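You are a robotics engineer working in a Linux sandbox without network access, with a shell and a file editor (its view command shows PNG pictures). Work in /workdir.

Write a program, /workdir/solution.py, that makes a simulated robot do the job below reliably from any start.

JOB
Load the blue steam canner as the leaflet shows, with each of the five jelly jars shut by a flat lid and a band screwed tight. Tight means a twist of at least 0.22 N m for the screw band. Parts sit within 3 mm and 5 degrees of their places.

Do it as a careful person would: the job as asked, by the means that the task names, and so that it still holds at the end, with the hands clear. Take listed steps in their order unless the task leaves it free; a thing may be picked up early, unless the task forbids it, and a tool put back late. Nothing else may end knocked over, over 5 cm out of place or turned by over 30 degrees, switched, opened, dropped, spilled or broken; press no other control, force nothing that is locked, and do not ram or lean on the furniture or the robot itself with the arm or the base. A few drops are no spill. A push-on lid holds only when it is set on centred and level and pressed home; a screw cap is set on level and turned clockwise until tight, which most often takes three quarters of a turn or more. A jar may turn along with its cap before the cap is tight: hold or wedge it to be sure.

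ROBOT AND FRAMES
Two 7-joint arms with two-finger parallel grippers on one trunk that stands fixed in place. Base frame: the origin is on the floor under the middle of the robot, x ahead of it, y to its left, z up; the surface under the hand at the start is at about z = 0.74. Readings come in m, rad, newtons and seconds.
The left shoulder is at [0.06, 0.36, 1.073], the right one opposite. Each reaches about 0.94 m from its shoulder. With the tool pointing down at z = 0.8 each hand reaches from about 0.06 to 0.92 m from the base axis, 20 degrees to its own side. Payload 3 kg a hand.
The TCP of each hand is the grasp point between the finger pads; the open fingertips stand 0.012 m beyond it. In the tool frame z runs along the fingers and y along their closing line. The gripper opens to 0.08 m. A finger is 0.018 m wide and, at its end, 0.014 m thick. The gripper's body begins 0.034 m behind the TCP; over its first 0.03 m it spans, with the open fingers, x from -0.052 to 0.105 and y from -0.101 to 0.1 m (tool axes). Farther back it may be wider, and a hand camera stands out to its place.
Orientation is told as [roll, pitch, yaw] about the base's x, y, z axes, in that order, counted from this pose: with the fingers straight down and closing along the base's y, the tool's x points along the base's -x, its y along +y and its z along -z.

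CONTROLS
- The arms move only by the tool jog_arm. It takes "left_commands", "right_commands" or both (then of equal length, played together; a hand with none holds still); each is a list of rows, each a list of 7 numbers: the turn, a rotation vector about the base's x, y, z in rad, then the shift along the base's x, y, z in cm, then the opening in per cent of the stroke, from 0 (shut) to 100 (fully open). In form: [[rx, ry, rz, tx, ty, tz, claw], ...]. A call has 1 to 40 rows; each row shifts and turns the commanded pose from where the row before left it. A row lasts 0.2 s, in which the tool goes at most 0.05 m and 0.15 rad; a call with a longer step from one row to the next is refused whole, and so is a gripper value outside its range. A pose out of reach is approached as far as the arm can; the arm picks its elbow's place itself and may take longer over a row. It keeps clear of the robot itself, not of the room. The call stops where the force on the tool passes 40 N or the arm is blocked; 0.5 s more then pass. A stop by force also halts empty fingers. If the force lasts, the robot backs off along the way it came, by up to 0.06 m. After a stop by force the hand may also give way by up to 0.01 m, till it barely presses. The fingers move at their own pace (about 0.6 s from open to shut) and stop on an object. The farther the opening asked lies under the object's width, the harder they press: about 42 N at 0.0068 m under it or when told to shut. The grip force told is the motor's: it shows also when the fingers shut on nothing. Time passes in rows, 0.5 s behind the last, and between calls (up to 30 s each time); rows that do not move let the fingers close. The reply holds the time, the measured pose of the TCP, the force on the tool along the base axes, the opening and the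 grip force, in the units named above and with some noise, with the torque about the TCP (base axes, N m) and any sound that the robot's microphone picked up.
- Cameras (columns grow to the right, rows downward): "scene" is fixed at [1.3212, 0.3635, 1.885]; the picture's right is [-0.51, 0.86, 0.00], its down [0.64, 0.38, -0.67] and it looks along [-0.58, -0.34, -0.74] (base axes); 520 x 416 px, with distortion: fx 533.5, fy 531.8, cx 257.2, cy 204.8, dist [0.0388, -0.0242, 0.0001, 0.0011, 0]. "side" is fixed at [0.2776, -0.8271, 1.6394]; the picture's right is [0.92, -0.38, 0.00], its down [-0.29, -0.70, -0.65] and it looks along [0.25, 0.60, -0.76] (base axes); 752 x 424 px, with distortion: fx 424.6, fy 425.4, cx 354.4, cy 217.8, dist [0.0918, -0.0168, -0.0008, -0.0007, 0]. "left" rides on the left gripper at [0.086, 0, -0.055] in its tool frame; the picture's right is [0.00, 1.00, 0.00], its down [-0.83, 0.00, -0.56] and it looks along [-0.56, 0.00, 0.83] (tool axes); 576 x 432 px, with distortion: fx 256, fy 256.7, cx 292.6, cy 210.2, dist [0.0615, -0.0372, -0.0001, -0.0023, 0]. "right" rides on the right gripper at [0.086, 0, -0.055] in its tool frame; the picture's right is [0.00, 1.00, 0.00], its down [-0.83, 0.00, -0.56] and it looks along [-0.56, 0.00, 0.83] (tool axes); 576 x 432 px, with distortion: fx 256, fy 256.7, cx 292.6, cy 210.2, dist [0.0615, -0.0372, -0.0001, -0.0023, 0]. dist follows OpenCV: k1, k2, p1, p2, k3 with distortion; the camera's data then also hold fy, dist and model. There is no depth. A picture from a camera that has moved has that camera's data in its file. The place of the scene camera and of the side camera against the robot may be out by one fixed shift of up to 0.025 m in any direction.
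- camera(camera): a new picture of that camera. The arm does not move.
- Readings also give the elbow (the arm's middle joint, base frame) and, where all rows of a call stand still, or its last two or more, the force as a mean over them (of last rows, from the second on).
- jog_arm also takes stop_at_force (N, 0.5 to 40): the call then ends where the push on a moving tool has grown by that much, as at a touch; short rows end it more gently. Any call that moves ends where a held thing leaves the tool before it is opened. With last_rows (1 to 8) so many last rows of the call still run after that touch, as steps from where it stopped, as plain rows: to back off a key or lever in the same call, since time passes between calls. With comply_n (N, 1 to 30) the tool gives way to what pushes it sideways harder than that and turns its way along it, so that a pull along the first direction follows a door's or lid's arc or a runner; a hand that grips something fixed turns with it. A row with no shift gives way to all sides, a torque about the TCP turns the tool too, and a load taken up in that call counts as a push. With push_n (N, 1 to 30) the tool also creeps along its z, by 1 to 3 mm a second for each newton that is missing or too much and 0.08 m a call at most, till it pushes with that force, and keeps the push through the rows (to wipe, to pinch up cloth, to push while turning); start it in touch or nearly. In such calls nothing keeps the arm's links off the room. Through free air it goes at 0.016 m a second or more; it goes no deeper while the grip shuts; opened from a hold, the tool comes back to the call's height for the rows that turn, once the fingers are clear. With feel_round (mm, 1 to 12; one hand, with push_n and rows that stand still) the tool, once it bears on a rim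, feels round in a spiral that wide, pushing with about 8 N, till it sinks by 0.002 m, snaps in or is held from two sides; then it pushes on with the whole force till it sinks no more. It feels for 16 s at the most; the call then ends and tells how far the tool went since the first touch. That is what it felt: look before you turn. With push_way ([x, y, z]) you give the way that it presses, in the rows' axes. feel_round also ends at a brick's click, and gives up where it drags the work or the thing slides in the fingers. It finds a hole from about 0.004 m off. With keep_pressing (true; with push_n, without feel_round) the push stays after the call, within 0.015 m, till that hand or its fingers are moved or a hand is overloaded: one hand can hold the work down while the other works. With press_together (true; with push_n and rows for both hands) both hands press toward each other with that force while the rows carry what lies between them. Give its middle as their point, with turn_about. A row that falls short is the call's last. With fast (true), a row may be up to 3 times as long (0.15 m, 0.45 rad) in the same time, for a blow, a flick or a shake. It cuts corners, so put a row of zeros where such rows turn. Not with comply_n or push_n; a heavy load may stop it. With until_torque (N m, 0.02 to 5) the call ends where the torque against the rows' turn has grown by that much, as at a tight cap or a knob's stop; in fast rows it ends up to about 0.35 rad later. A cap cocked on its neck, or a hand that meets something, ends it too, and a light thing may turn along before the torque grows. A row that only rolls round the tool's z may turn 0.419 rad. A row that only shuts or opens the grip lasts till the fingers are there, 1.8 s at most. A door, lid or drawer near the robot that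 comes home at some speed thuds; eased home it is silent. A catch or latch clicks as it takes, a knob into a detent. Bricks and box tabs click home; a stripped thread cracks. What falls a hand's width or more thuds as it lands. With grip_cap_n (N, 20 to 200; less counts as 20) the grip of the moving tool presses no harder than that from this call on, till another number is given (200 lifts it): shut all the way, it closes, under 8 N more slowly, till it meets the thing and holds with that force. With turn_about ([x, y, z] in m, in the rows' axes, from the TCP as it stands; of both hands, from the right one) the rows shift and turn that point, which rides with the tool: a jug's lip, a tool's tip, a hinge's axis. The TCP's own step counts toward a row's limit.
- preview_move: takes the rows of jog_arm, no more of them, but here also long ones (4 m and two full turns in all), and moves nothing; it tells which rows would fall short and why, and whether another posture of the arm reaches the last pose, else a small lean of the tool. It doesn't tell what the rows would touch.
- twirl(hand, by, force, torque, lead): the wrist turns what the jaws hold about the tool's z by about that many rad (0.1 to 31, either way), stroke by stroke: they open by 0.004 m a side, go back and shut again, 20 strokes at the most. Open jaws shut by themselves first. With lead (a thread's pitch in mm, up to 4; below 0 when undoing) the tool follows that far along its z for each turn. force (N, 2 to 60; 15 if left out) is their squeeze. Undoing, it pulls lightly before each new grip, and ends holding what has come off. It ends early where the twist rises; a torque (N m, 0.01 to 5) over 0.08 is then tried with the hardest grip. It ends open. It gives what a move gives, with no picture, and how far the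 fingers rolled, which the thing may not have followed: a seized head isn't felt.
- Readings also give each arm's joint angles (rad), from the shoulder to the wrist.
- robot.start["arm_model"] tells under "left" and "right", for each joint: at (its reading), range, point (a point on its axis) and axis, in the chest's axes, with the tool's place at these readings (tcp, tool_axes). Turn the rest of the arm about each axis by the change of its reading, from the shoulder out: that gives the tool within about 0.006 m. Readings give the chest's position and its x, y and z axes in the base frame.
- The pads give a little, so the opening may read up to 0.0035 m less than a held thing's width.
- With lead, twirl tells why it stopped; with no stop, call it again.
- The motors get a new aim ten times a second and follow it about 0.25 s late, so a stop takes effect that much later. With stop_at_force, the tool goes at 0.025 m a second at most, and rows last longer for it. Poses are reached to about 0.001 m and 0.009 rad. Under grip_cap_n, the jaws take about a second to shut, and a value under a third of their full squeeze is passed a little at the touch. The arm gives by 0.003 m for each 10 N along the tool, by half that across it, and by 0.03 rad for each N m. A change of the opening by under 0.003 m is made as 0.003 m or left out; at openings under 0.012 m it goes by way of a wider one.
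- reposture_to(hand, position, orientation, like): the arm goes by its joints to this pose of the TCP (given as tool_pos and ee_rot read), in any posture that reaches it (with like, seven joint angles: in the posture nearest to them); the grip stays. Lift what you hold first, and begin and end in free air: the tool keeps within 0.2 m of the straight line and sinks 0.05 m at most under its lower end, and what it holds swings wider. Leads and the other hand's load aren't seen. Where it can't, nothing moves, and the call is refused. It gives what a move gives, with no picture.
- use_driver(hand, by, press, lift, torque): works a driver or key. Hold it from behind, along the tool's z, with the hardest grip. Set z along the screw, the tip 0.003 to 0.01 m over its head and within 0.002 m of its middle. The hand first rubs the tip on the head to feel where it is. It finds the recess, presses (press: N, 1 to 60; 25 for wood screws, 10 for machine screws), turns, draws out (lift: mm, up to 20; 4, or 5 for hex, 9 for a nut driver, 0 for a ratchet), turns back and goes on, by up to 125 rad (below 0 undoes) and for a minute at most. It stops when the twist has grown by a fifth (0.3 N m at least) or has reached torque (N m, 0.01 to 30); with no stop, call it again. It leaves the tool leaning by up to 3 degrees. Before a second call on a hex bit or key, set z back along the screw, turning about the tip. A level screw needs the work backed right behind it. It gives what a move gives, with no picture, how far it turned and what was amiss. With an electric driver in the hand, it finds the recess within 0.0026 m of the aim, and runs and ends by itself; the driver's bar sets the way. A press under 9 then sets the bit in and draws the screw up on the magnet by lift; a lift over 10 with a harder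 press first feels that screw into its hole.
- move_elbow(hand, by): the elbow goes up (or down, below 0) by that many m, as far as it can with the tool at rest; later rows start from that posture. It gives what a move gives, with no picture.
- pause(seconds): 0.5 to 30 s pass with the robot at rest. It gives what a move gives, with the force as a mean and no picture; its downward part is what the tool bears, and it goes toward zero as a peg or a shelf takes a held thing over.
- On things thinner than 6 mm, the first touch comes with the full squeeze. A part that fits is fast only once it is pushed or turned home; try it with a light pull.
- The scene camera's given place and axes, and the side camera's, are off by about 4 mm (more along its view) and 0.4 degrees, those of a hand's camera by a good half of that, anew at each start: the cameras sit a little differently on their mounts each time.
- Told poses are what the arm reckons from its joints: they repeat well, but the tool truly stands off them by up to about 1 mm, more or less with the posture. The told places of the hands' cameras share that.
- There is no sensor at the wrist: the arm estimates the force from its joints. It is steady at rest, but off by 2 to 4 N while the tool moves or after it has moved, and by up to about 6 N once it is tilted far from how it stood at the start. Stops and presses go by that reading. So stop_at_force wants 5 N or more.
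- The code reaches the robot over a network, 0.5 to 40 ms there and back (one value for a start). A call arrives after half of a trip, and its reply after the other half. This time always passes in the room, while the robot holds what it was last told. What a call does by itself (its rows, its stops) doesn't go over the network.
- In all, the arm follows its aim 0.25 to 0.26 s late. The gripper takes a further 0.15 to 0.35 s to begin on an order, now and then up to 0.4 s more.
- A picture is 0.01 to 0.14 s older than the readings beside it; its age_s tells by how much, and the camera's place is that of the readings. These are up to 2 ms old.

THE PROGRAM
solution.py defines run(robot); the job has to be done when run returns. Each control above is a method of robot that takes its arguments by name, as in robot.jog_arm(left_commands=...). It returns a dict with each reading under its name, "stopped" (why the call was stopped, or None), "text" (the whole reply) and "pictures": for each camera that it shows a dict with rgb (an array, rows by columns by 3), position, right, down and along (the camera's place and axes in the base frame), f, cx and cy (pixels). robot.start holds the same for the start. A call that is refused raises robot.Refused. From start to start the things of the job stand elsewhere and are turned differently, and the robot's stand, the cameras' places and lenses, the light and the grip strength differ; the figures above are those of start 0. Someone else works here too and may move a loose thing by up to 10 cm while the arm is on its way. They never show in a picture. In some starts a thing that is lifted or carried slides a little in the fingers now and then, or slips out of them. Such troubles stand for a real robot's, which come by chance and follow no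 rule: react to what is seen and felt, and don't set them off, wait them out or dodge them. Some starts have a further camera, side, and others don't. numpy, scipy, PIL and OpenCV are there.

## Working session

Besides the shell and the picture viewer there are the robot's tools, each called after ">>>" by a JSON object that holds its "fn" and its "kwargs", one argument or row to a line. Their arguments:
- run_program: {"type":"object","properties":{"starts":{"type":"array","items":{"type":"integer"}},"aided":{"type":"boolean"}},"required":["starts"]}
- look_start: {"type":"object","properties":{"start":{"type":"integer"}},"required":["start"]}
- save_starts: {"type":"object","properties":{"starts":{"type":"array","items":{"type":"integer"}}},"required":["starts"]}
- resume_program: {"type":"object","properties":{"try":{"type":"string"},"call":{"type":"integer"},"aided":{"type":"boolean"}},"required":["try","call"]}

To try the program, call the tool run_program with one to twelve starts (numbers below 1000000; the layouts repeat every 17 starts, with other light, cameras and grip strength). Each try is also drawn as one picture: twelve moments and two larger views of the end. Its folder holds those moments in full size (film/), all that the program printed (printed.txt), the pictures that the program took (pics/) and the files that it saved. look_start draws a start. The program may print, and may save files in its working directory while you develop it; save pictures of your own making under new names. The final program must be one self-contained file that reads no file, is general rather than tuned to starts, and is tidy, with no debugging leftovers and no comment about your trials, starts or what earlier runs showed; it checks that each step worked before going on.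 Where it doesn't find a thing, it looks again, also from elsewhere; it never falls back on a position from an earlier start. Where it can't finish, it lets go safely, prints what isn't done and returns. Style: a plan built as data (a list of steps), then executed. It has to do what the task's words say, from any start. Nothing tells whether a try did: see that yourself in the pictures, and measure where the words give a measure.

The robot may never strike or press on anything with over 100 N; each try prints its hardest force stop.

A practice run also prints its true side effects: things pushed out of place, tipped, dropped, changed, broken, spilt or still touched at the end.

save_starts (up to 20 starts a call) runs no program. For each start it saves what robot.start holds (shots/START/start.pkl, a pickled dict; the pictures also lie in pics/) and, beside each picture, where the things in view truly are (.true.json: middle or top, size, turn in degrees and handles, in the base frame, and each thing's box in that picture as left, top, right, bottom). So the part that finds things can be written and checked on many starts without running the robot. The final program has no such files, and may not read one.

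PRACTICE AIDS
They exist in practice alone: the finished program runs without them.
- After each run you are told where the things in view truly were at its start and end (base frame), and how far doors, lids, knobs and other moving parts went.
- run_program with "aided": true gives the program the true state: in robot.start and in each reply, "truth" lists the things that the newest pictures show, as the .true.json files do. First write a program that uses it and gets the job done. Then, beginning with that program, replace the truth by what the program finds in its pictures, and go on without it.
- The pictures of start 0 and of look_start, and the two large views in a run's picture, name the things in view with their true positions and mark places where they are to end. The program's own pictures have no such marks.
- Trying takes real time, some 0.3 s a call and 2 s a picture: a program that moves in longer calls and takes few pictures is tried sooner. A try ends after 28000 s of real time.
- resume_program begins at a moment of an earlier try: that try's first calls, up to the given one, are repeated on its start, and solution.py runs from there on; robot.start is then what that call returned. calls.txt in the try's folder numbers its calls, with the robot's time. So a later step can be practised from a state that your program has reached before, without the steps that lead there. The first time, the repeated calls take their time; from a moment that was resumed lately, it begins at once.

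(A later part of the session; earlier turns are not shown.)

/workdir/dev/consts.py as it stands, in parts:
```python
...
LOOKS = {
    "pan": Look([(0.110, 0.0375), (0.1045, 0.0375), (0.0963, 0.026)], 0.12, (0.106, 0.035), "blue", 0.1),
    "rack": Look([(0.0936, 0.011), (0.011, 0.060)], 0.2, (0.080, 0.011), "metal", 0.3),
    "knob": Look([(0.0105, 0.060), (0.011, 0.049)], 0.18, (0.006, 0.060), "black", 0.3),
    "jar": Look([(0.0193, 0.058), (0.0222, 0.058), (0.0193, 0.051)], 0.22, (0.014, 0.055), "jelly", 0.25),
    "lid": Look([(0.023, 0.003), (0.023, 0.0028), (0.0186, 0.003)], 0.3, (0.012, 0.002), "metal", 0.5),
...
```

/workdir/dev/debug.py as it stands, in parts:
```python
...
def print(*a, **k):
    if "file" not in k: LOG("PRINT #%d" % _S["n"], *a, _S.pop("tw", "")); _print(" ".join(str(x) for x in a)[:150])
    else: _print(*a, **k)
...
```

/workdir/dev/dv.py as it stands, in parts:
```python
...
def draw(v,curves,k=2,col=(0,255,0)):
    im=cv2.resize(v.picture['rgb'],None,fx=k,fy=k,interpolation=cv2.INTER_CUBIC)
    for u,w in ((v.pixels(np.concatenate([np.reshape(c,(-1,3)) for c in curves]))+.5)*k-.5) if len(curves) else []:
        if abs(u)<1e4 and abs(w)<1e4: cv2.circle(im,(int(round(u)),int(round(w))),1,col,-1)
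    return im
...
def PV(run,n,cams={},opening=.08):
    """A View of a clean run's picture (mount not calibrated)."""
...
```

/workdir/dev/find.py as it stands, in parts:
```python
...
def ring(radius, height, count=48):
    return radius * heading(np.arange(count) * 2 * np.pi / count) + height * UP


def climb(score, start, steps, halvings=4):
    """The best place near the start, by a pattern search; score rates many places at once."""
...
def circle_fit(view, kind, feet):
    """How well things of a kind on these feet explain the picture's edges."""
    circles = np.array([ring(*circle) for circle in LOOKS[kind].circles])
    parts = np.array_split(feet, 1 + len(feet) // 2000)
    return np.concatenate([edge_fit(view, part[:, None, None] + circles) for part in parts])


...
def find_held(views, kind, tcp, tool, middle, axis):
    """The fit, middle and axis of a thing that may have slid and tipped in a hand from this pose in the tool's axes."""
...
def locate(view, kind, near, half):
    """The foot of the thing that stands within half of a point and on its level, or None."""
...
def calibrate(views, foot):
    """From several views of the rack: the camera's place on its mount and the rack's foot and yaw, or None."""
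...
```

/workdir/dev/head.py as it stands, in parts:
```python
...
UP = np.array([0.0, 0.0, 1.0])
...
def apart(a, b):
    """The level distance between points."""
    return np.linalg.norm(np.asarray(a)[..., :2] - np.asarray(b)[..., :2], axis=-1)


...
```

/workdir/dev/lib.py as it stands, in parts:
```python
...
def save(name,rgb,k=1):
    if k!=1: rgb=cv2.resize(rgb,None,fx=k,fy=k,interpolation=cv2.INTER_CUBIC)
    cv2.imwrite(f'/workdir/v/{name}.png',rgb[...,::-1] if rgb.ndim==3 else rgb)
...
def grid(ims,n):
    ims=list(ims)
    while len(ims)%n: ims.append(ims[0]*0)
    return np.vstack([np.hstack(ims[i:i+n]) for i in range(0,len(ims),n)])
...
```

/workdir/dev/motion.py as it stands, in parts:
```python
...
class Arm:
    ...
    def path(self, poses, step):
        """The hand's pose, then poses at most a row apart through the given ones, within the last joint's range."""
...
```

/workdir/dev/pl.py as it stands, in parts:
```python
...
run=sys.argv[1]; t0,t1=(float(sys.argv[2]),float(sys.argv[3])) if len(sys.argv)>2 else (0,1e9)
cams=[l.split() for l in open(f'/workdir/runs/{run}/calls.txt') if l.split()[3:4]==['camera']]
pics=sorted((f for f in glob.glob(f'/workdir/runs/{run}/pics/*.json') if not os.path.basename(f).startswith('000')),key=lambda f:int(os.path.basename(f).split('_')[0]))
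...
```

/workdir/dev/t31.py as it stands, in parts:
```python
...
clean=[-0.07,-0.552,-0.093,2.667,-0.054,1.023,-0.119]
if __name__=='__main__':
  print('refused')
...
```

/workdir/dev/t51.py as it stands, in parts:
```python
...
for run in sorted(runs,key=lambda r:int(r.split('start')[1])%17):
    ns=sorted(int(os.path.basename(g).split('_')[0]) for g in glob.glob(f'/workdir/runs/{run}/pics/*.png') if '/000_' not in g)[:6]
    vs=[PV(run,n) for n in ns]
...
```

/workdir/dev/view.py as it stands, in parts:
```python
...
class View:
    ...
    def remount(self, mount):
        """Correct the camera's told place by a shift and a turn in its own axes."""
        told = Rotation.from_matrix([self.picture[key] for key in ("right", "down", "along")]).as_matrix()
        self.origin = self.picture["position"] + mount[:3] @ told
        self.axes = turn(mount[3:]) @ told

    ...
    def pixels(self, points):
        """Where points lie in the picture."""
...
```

View /workdir/runs/074_start612/film.png

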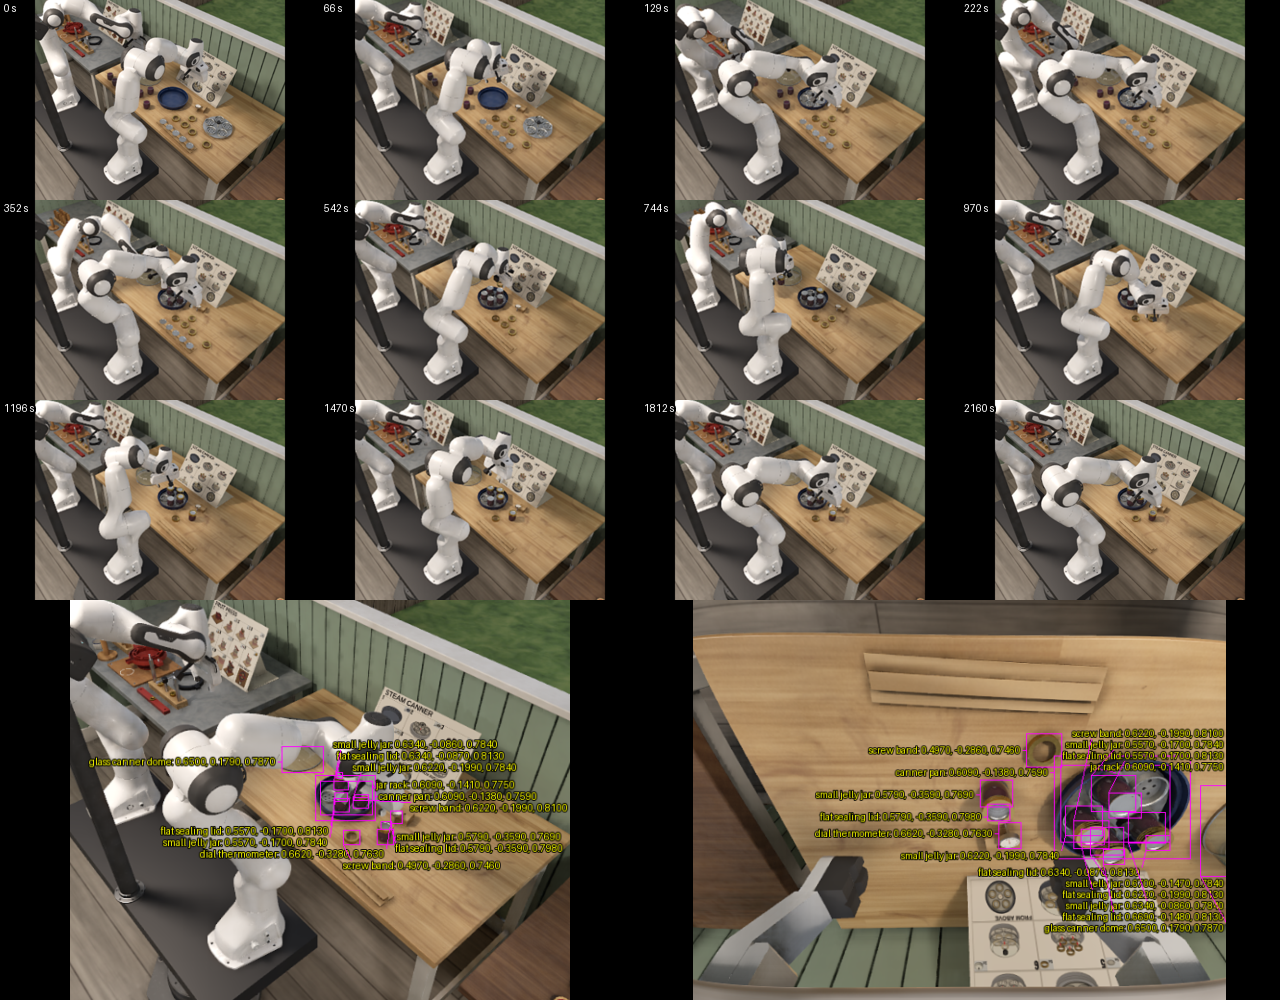

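```bash
cd /workdir/runs/074_start612; awk '$2>940 && $2<1130' calls.txt | tr '\n' ';' | cut -c1-3000; echo; ls pics | grep png | awk -F_ '$1>=600 && $1<=760' | tr '\n' ' '; ls pics | grep png | tail -5; cat ../../dev/pp.py
```

```text
554 943.3 s jog_arm;555 947.3 s reposture_to;556 948.4 s jog_arm;557 952.1 s jog_arm;558 952.2 s camera;559 953.5 s jog_arm;560 954.7 s jog_arm;561 955.8 s jog_arm;562 959.1 s jog_arm;563 960.2 s jog_arm;564 961.7 s jog_arm;565 962.8 s jog_arm;566 962.8 s camera;567 965.4 s jog_arm;568 965.5 s camera;569 967.0 s jog_arm;570 967.0 s camera;571 968.2 s jog_arm;572 969.3 s jog_arm;573 970.5 s jog_arm;574 971.8 s jog_arm;575 973.2 s jog_arm;576 974.5 s jog_arm;577 980.8 s jog_arm;578 980.9 s camera;579 982.0 s jog_arm;580 983.1 s jog_arm;581 984.3 s jog_arm;582 986.1 s jog_arm;583 987.3 s jog_arm;584 987.3 s camera;585 987.4 s camera;586 992.8 s jog_arm;587 992.8 s camera;588 997.0 s jog_arm;589 997.0 s camera;590 998.2 s jog_arm;591 999.3 s jog_arm;592 1003.0 s jog_arm;593 1005.7 s jog_arm;594 1006.8 s jog_arm;595 1007.9 s jog_arm;596 1011.8 s jog_arm;597 1014.4 s jog_arm;598 1014.4 s camera;599 1016.9 s jog_arm;600 1019.7 s jog_arm;601 1019.7 s camera;602 1022.0 s jog_arm;603 1022.1 s camera;604 1025.2 s jog_arm;605 1025.3 s camera;606 1027.8 s jog_arm;607 1031.5 s jog_arm;608 1031.6 s camera;609 1034.7 s jog_arm;610 1034.8 s camera;611 1039.2 s jog_arm;612 1044.8 s jog_arm;613 1044.8 s camera;614 1048.5 s jog_arm;615 1048.6 s camera;616 1052.3 s jog_arm;617 1052.3 s camera;618 1056.1 s jog_arm;619 1056.2 s camera;620 1057.7 s jog_arm;621 1057.8 s camera;622 1058.9 s jog_arm;623 1060.0 s jog_arm;624 1061.2 s jog_arm;625 1062.4 s jog_arm;626 1063.5 s jog_arm;627 1064.7 s jog_arm;628 1065.8 s jog_arm;629 1069.9 s jog_arm;630 1071.7 s reposture_to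;631 1074.4 s jog_arm;632 1074.5 s camera;633 1077.2 s jog_arm;634 1079.7 s jog_arm;635 1079.8 s camera;636 1082.1 s jog_arm;637 1082.1 s camera;638 1085.3 s jog_arm;639 1085.3 s camera;640 1088.1 s jog_arm;641 1092.2 s jog_arm;642 1092.2 s camera;643 1095.4 s jog_arm;644 1095.4 s camera;645 1100.6 s jog_arm;646 1106.2 s jog_arm;647 1106.2 s camera;648 1109.9 s jog_arm;649 1110.0 s camera;650 1113.7 s jog_arm;651 1113.8 s camera;652 1117.2 s jog_arm;653 1117.2 s camera;654 1121.3 s jog_arm;655 1121.4 s camera;656 1128.0 s jog_arm;657 1128.0 s camera;

608_right.png 616_right.png 618_right.png 620_right.png 629_right.png 635_right.png 636_right.png 638_right.png 640_right.png 649_left.png 652_right.png 655_right.png 657_right.png 660_left.png 662_left.png 665_right.png 667_right.png 669_right.png 671_right.png 673_right.png 684_left.png 688_right.png 690_right.png 692_right.png 695_left.png 697_left.png 700_right.png 702_right.png 704_right.png 706_right.png 708_right.png 710_right.png 713_right.png 715_right.png 717_right.png 719_right.png 725_left.png 728_right.png 730_right.png 732_right.png 735_left.png 737_left.png 740_right.png 743_right.png 745_right.png 747_right.png 749_right.png 757_right.png 758_right.png 760_right.png 988_right.png
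990_right.png
992_right.png
994_right.png
996_right.png
import sys,cv2,numpy as np,glob
sys.path.insert(0,'/workdir/dev')
run=sys.argv[1]; n=int(sys.argv[2]); ims=[]
for a in sys.argv[3:]:
    f=glob.glob(f'/workdir/runs/{run}/pics/{a}_*.png')[0]; im=cv2.imread(f); cv2.putText(im,f.split('/')[-1],(5,20),0,.6,(0,255,255),2); ims.append(im)
while len(ims)%n: ims.append(ims[0]*0)
cv2.imwrite('/workdir/v/a.png',np.vstack([np.hstack(ims[i:i+n]) for i in range(0,len(ims),n)]))
```

```bash
cd /workdir/dev; cat > pc.py <<'E'
"""pc.py RUN COLS CALL...  : pictures of a clean run by call number (or a-b range)"""
import sys,cv2,numpy as np,glob,os
def table(run):
    calls=[l.split() for l in open(f'/workdir/runs/{run}/calls.txt') if l.split()[-1]=='camera']
    pics=sorted((f for f in glob.glob(f'/workdir/runs/{run}/pics/*.png') if '/000_' not in f),key=lambda f:int(os.path.basename(f).split('_')[0]))
    assert len(calls)==len(pics),(len(calls),len(pics))
    return {int(c[0]):(float(c[1]),f) for c,f in zip(calls,pics)}
if __name__=='__main__':
    run=sys.argv[1]; n=int(sys.argv[2]); T=table(run); ims=[]; want=[]
    for a in sys.argv[3:]:
        lo,hi=(a.split('-')*2)[:2]; want+=[c for c in T if int(lo)<=c<=int(hi)]
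    for c in want:
        t,f=T[c]; im=cv2.imread(f); cv2.putText(im,f'#{c} {t:.0f}s '+os.path.basename(f)[:-4],(5,20),0,.6,(0,255,255),2); ims.append(im)
    while len(ims)%n: ims.append(ims[0]*0)
    cv2.imwrite('/workdir/v/a.png',np.vstack([np.hstack(ims[i:i+n]) for i in range(0,len(ims),n)]))
E
python3 pc.py 074_start612 3 566-589 598
```

```text
(no output)
```

View /workdir/v/a.png

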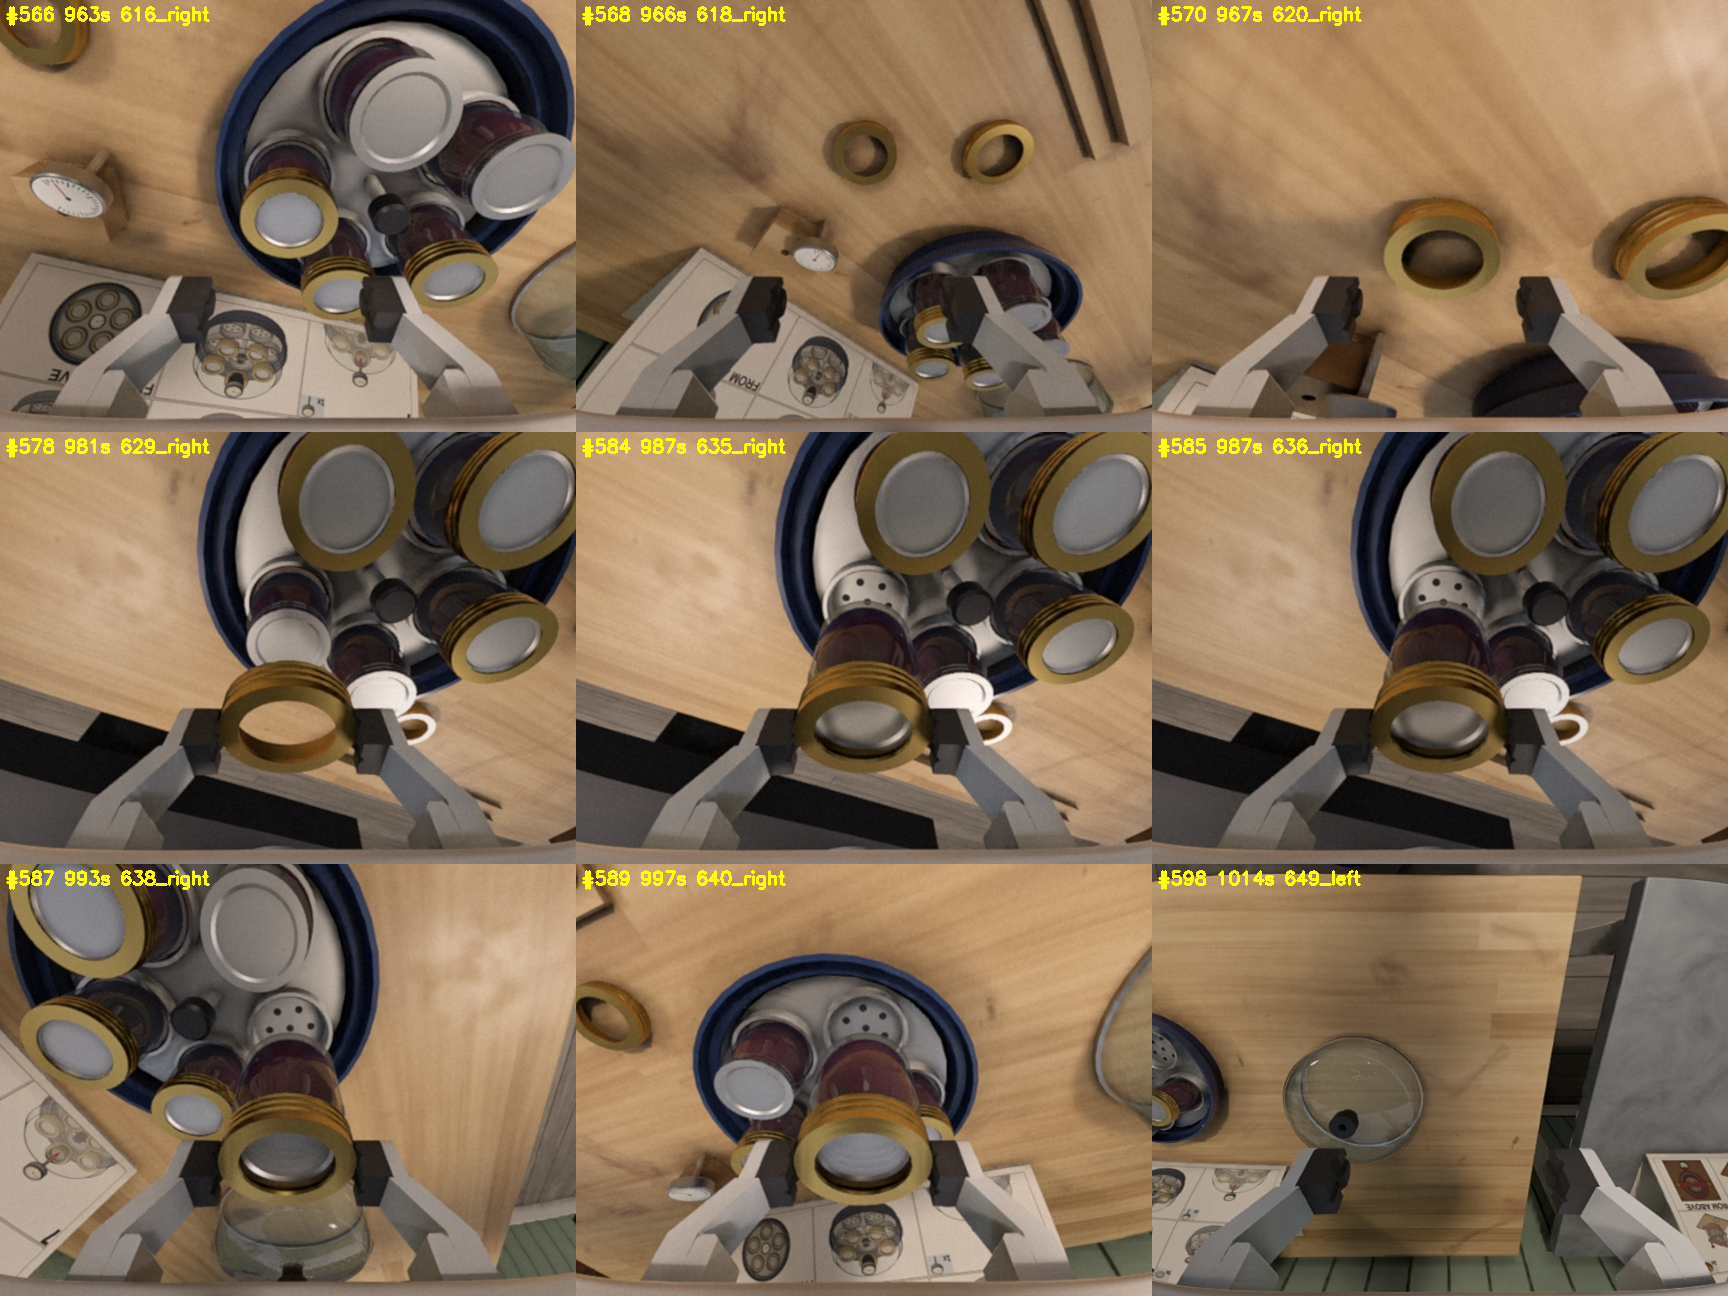

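View /workdir/runs/074_start621/film.png

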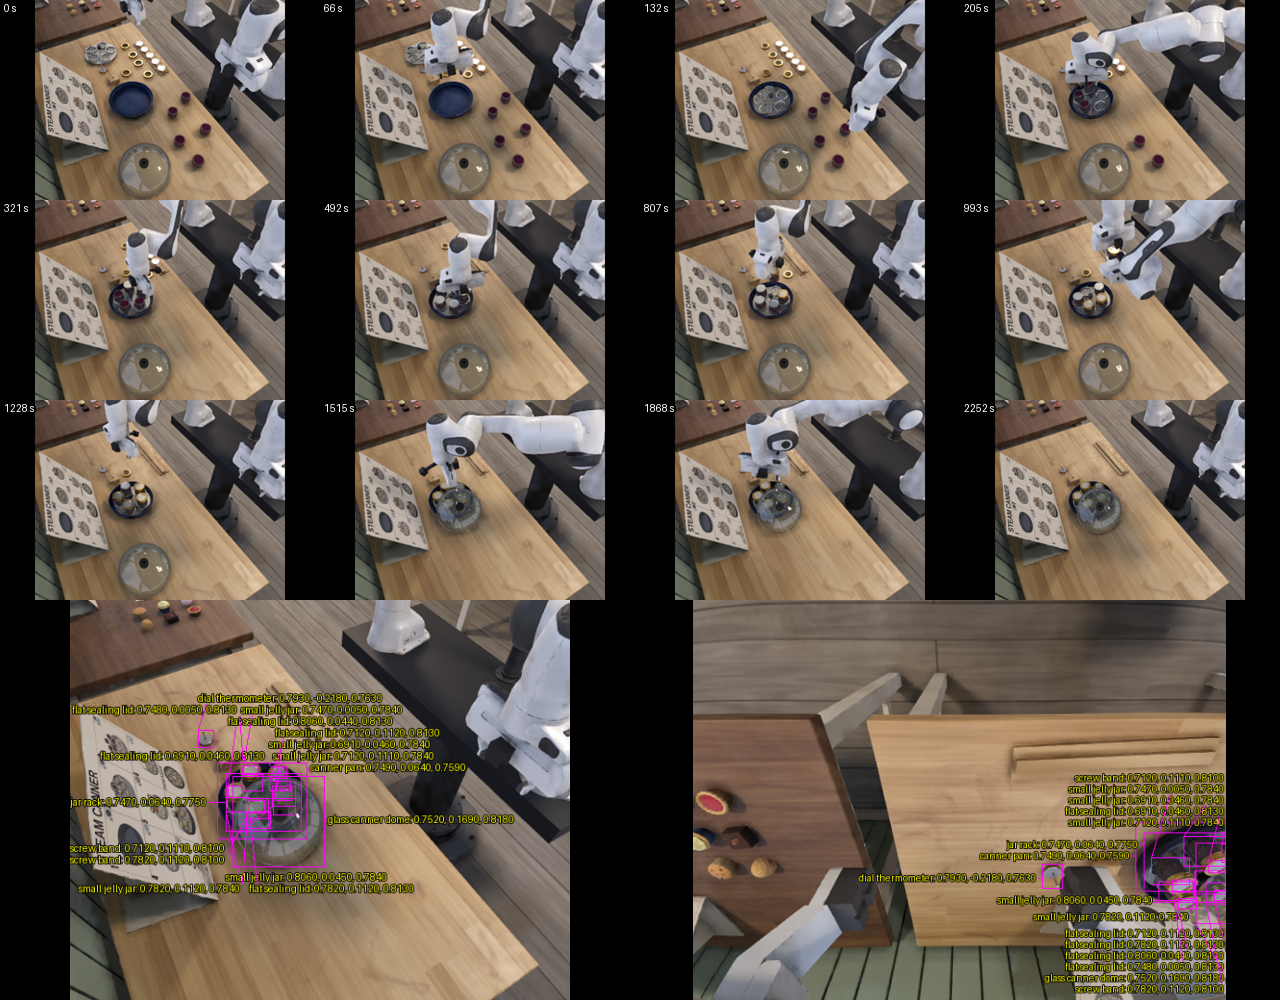

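View /workdir/runs/074_start623/film.png

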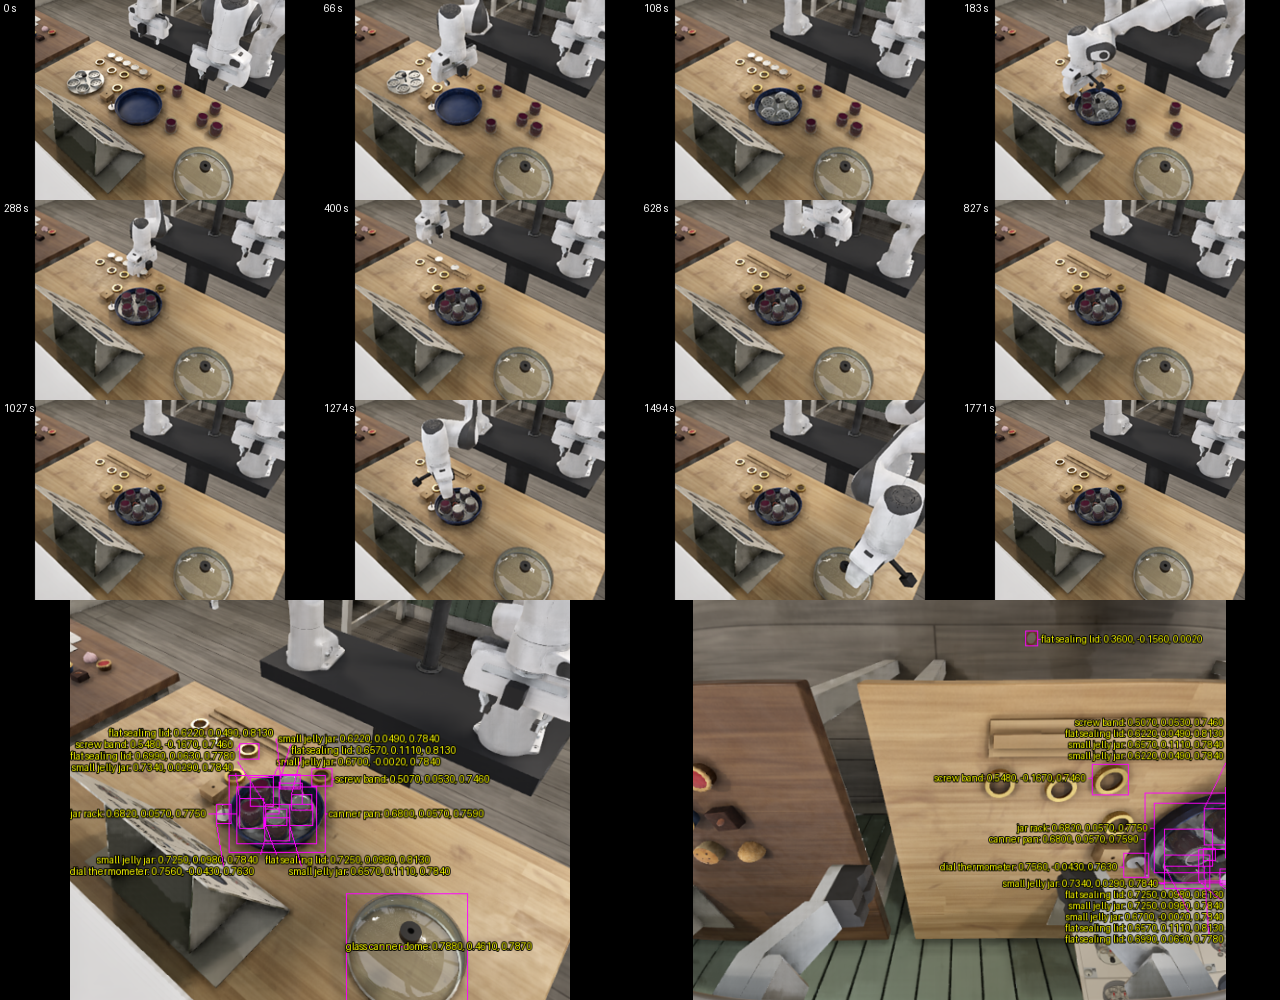

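```bash
cd /workdir/dev; awk '$2>340 && $2<640' ../runs/074_start623/calls.txt | sed 's/ s jog_arm/j/; s/ s camera/C/; s/ s reposture_to/R/' | tr '\n' ';' | cut -c1-3000
```

```text
205 343.3j;206 344.8j;207 346.1j;208 349.6j;209 349.6C;210 350.8j;211 351.9j;212 353.0j;213 354.3j;214 355.4j;215 356.9j;216 358.1j;217 358.1C;218 361.3j;219 361.3C;220 362.7j;221 362.7C;222 363.9j;223 365.0j;224 366.1j;225 367.6j;226 368.7j;227 373.8j;228 375.0j;229 376.5j;230 377.8j;231 377.8C;232 379.3j;233 379.3C;234 380.7j;235 380.7C;236 381.9j;237 383.0j;238 384.1j;239 385.6j;240 386.7j;241 391.8j;242 392.9j;243 394.4j;244 395.8j;245 395.8C;246 399.9j;247 399.9C;248 401.5j;249 401.5C;250 402.6j;251 403.8j;252 404.9j;253 406.0j;254 409.3j;255 411.0j;256 412.3j;257 416.2j;258 416.2C;259 417.4j;260 418.5j;261 419.6j;262 420.9j;263 422.1j;264 423.6j;265 424.7j;266 424.7C;267 431.1j;268 431.1C;269 435.8j;270 435.8C;271 437.0j;272 438.1j;273 439.2j;274 444.1j;275 446.6j;276 446.7C;277 449.2j;278 451.9j;279 452.0C;280 454.9j;281 454.9C;282 458.1j;283 458.1C;284 461.3j;285 464.2j;286 464.2C;287 467.4j;288 467.4C;289 476.9j;290 482.6j;291 482.6C;292 486.8j;293 486.8C;294 491.1j;295 491.1C;296 496.4j;297 496.4C;298 500.6j;299 500.6C;300 507.2j;301 507.2C;302 510.2j;303 510.2C;304 513.8j;305 513.8C;306 517.3j;307 517.4C;308 520.9j;309 520.9C;310 527.0j;311 528.1j;312 529.2j;313 532.8j;314 535.5j;315 535.5C;316 538.2j;317 540.8j;318 540.8C;319 543.7j;320 543.7C;321 546.9j;322 546.9C;323 549.9j;324 553.2j;325 553.2C;326 556.4j;327 556.4C;328 565.8j;329 571.5j;330 571.5C;331 575.8j;332 575.8C;333 580.0j;334 580.0C;335 584.9j;336 584.9C;337 586.5j;338 586.5C;339 587.7j;340 588.8j;341 589.9j;342 591.0j;343 594.1j;344 595.6j;345 597.0j;346 599.1j;347 600.2j;348 601.3j;349 602.4j;350 603.5j;351 608.4j;352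 610.9j;353 611.0C;354 613.5j;355 616.0j;356 616.0C;357 619.0j;358 619.0C;359 622.2j;360 622.2C;361 625.4j;362 628.5j;363 628.5C;364 631.7j;365 631.7C;
```

```bash
cd /workdir/dev; python3 pc.py 074_start623 3 247-270 297 299 301 303
```

```text
(no output)
```

View /workdir/v/a.png

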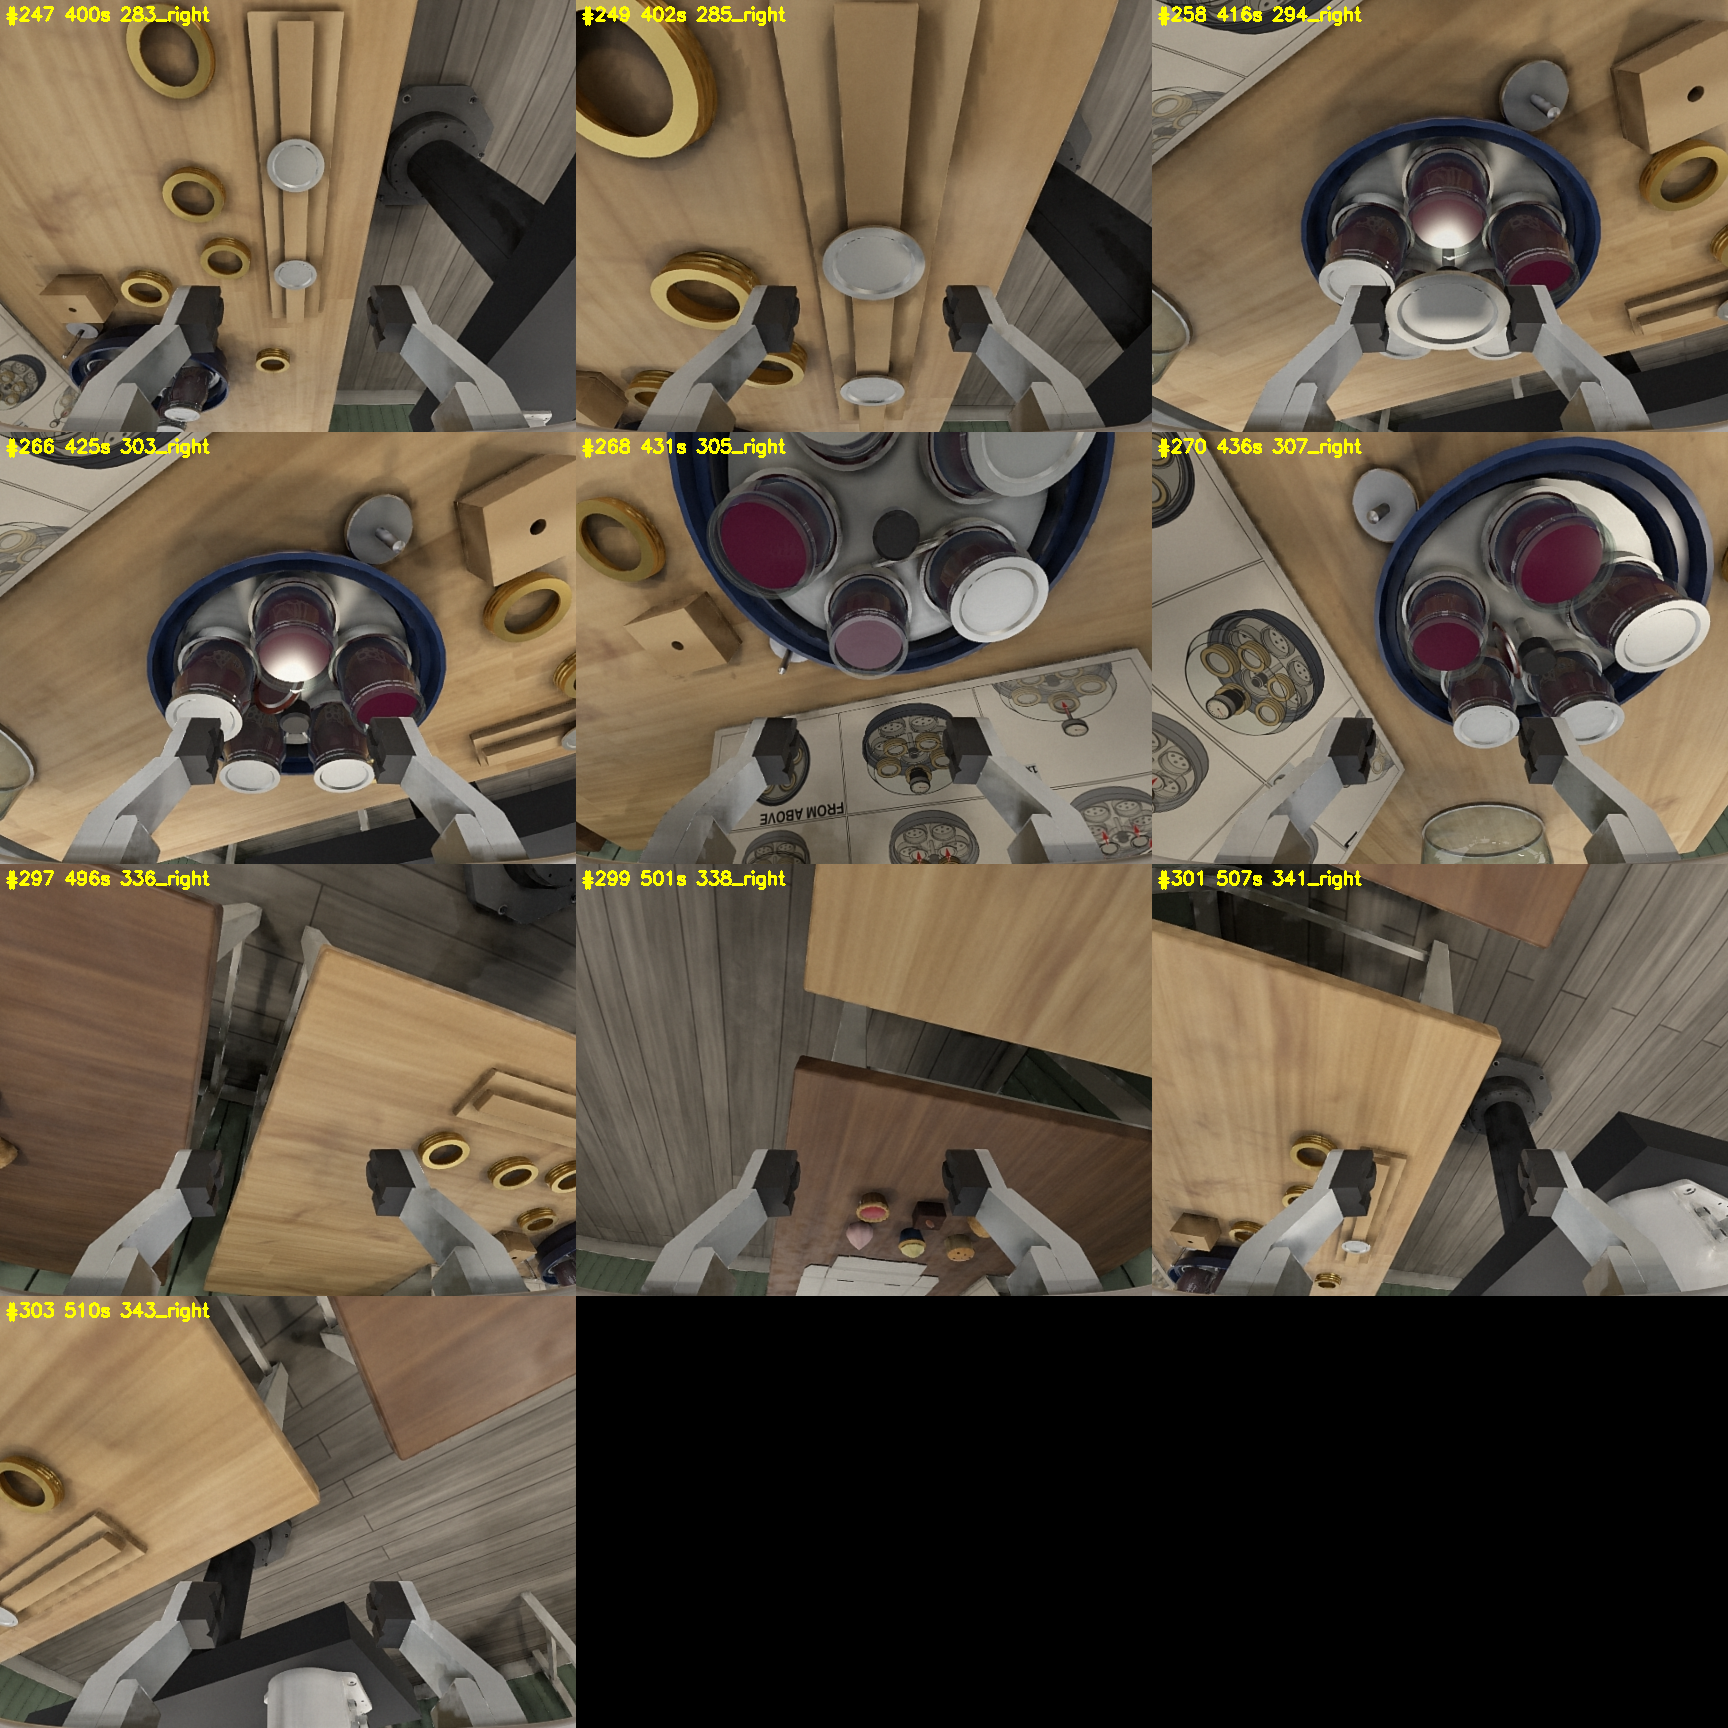

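```bash
cd /workdir/dev; cat > t58.py <<'E'
from dv import *
import pc
run='074_start623'; T=pc.table(run)
def CV(run,call,opening=.08,T={}):
    if run not in T: T[run]=pc.table(run)
    return PV(run,os.path.basename(T[run][call][1]).split('_')[0],opening=opening)
if __name__=='__main__':
    cs=[c for c in T if 15<c<23 and 'right' in T[c][1]]; vs=[CV(run,c) for c in cs]; print(cs)
    cal=calibrate(vs,np.array([.715,-.284,.74])); print(cal); mount=cal[0]
    ims=[]
    for c,o in ((258,.044),(266,.058),(268,.058),(270,.058)):
        v=CV(run,c,o); v.remount(mount); near=np.array([.734,.029,.755])
        f=locate(v,'jar',near,.01); print(c,'tcp',v.tcp.round(4),'locate',f if f is None else (f.round(4),circle_fit(v,'jar',f[None]).round(2)),'at true',climb(lambda s:circle_fit(v,'jar',s),near,[.0005,.0005,0]))
        u,w=(v.pixels(near+.05*UP)*4).astype(int)
        for ff in ([],[ring(*cc)+(near if f is None else f) for cc in LOOKS['jar'].circles]):
            ims.append(cv2.copyMakeBorder(draw(v,ff,4),300,300,300,300,0)[w+300-280:w+300+280,u+300-280:u+300+280])
    save('a',grid(ims[:6],2))
E
python3 t58.py
```

```text
[18, 20, 22]
(array([-0.00090068, -0.0002168 , -0.00008047,  0.00260964, -0.00064633, -0.00146905]), array([ 0.71476117, -0.28453786,  0.74      ]), np.float64(4.466695870177262))
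258 tcp [0.7341 0.0283 0.8649] locate (array([0.7351, 0.0279, 0.755 ]), array([0.27])) at true (np.float64(0.2700996214366493), array([0.7350625, 0.027875 , 0.755    ]))
266 tcp [0.7348 0.0283 0.8648] locate (array([0.7351, 0.0279, 0.755 ]), array([0.31])) at true (np.float64(0.3105540607044973), array([0.735125, 0.027875, 0.755   ]))
268 tcp [0.7361 0.0288 0.8758] locate (array([0.7349, 0.0281, 0.755 ]), array([0.6])) at true (np.float64(0.5957469943190689), array([0.7349375, 0.0280625, 0.755    ]))
270 tcp [0.7348 0.0285 0.8747] locate (array([0.7346, 0.0277, 0.755 ]), array([0.34])) at true (np.float64(0.34388458619654927), array([0.734625, 0.02775 , 0.755   ]))
```

View /workdir/v/a.png

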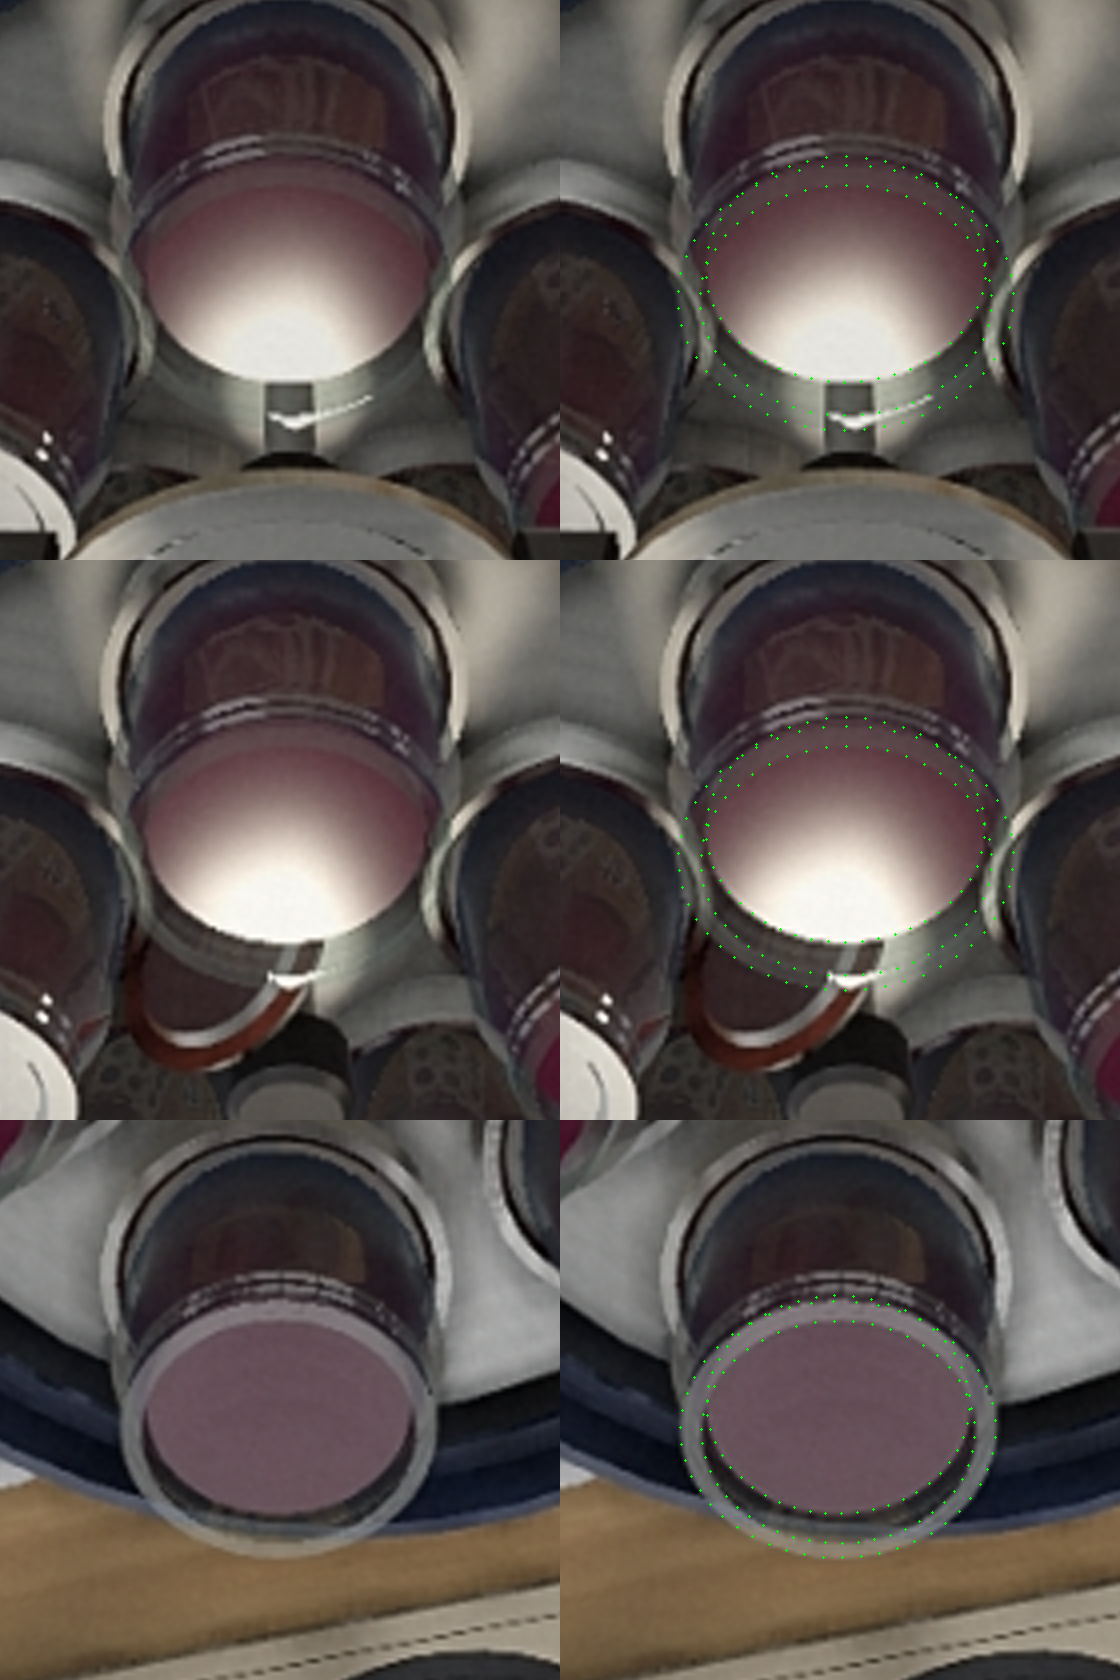

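```bash
cd /workdir/dev; cat > t59.py <<'E'
from t58 import *
mount=np.array([-0.00090068,-0.0002168,-0.00008047,0.00260964,-0.00064633,-0.00146905])
print([c for c in T if 150<c<260])
ims=[]
for c in [c for c in T if 160<c<260]:
    v=CV(run,c,.044); v.remount(mount)
    if abs(v.tcp[2]-.865)<.002 and apart(v.tcp,[.68,.057])<.08:
        m=v.tcp+v.tool@[0,0,.0045]; f=find_held([v],'lid',v.tcp,v.tool,np.array([0,0,.0045]),np.array([0,0,-1.]))
        print(c,v.tcp.round(4),round(f[0],2),((f[1]-v.tcp)@v.tool*1e3).round(1),(f[2]@v.tool).round(2))
        if f[0]>.25 or c==258:
            im=draw(v,[ring(.023,.001)+m,ring(.0186,.001)+m],4)[960:1500,800:1560].copy(); cv2.putText(im,str(c),(5,30),0,1,(255,255,0),2); ims.append(im)
save('a',grid(ims,2))
E
python3 t59.py
```

```text
[154, 158, 160, 168, 175, 177, 179, 188, 196, 198, 200, 209, 217, 219, 221, 231, 233, 235, 245, 247, 249, 258]
168 [0.641  0.0976 0.8653] 0.33 [0.7 0.  4.5] [-0. -0. -1.]
175 [0.6396 0.098  0.8656] 0.53 [-30.   -0.6  -4.5] [-0.38  0.34 -0.86]
188 [ 0.6936 -0.001   0.8655] 0.3 [1.  0.1 4.5] [ 0.   -0.01 -1.  ]
196 [ 0.6945 -0.0023  0.8656] 0.22 [10.7  1.3 29.3] [ 0.23 -0.34 -0.91]
209 [0.6324 0.0301 0.8651] 0.28 [-0. -0.  4.] [ 0.   -0.01 -1.  ]
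217 [0.6312 0.0287 0.865 ] 0.22 [17.6 -4.4 20.7] [-0.13  0.31 -0.94]
258 [0.7341 0.0283 0.8649] 0.3 [-0.6  0.   3.5] [-0.01 -0.   -1.  ]
```

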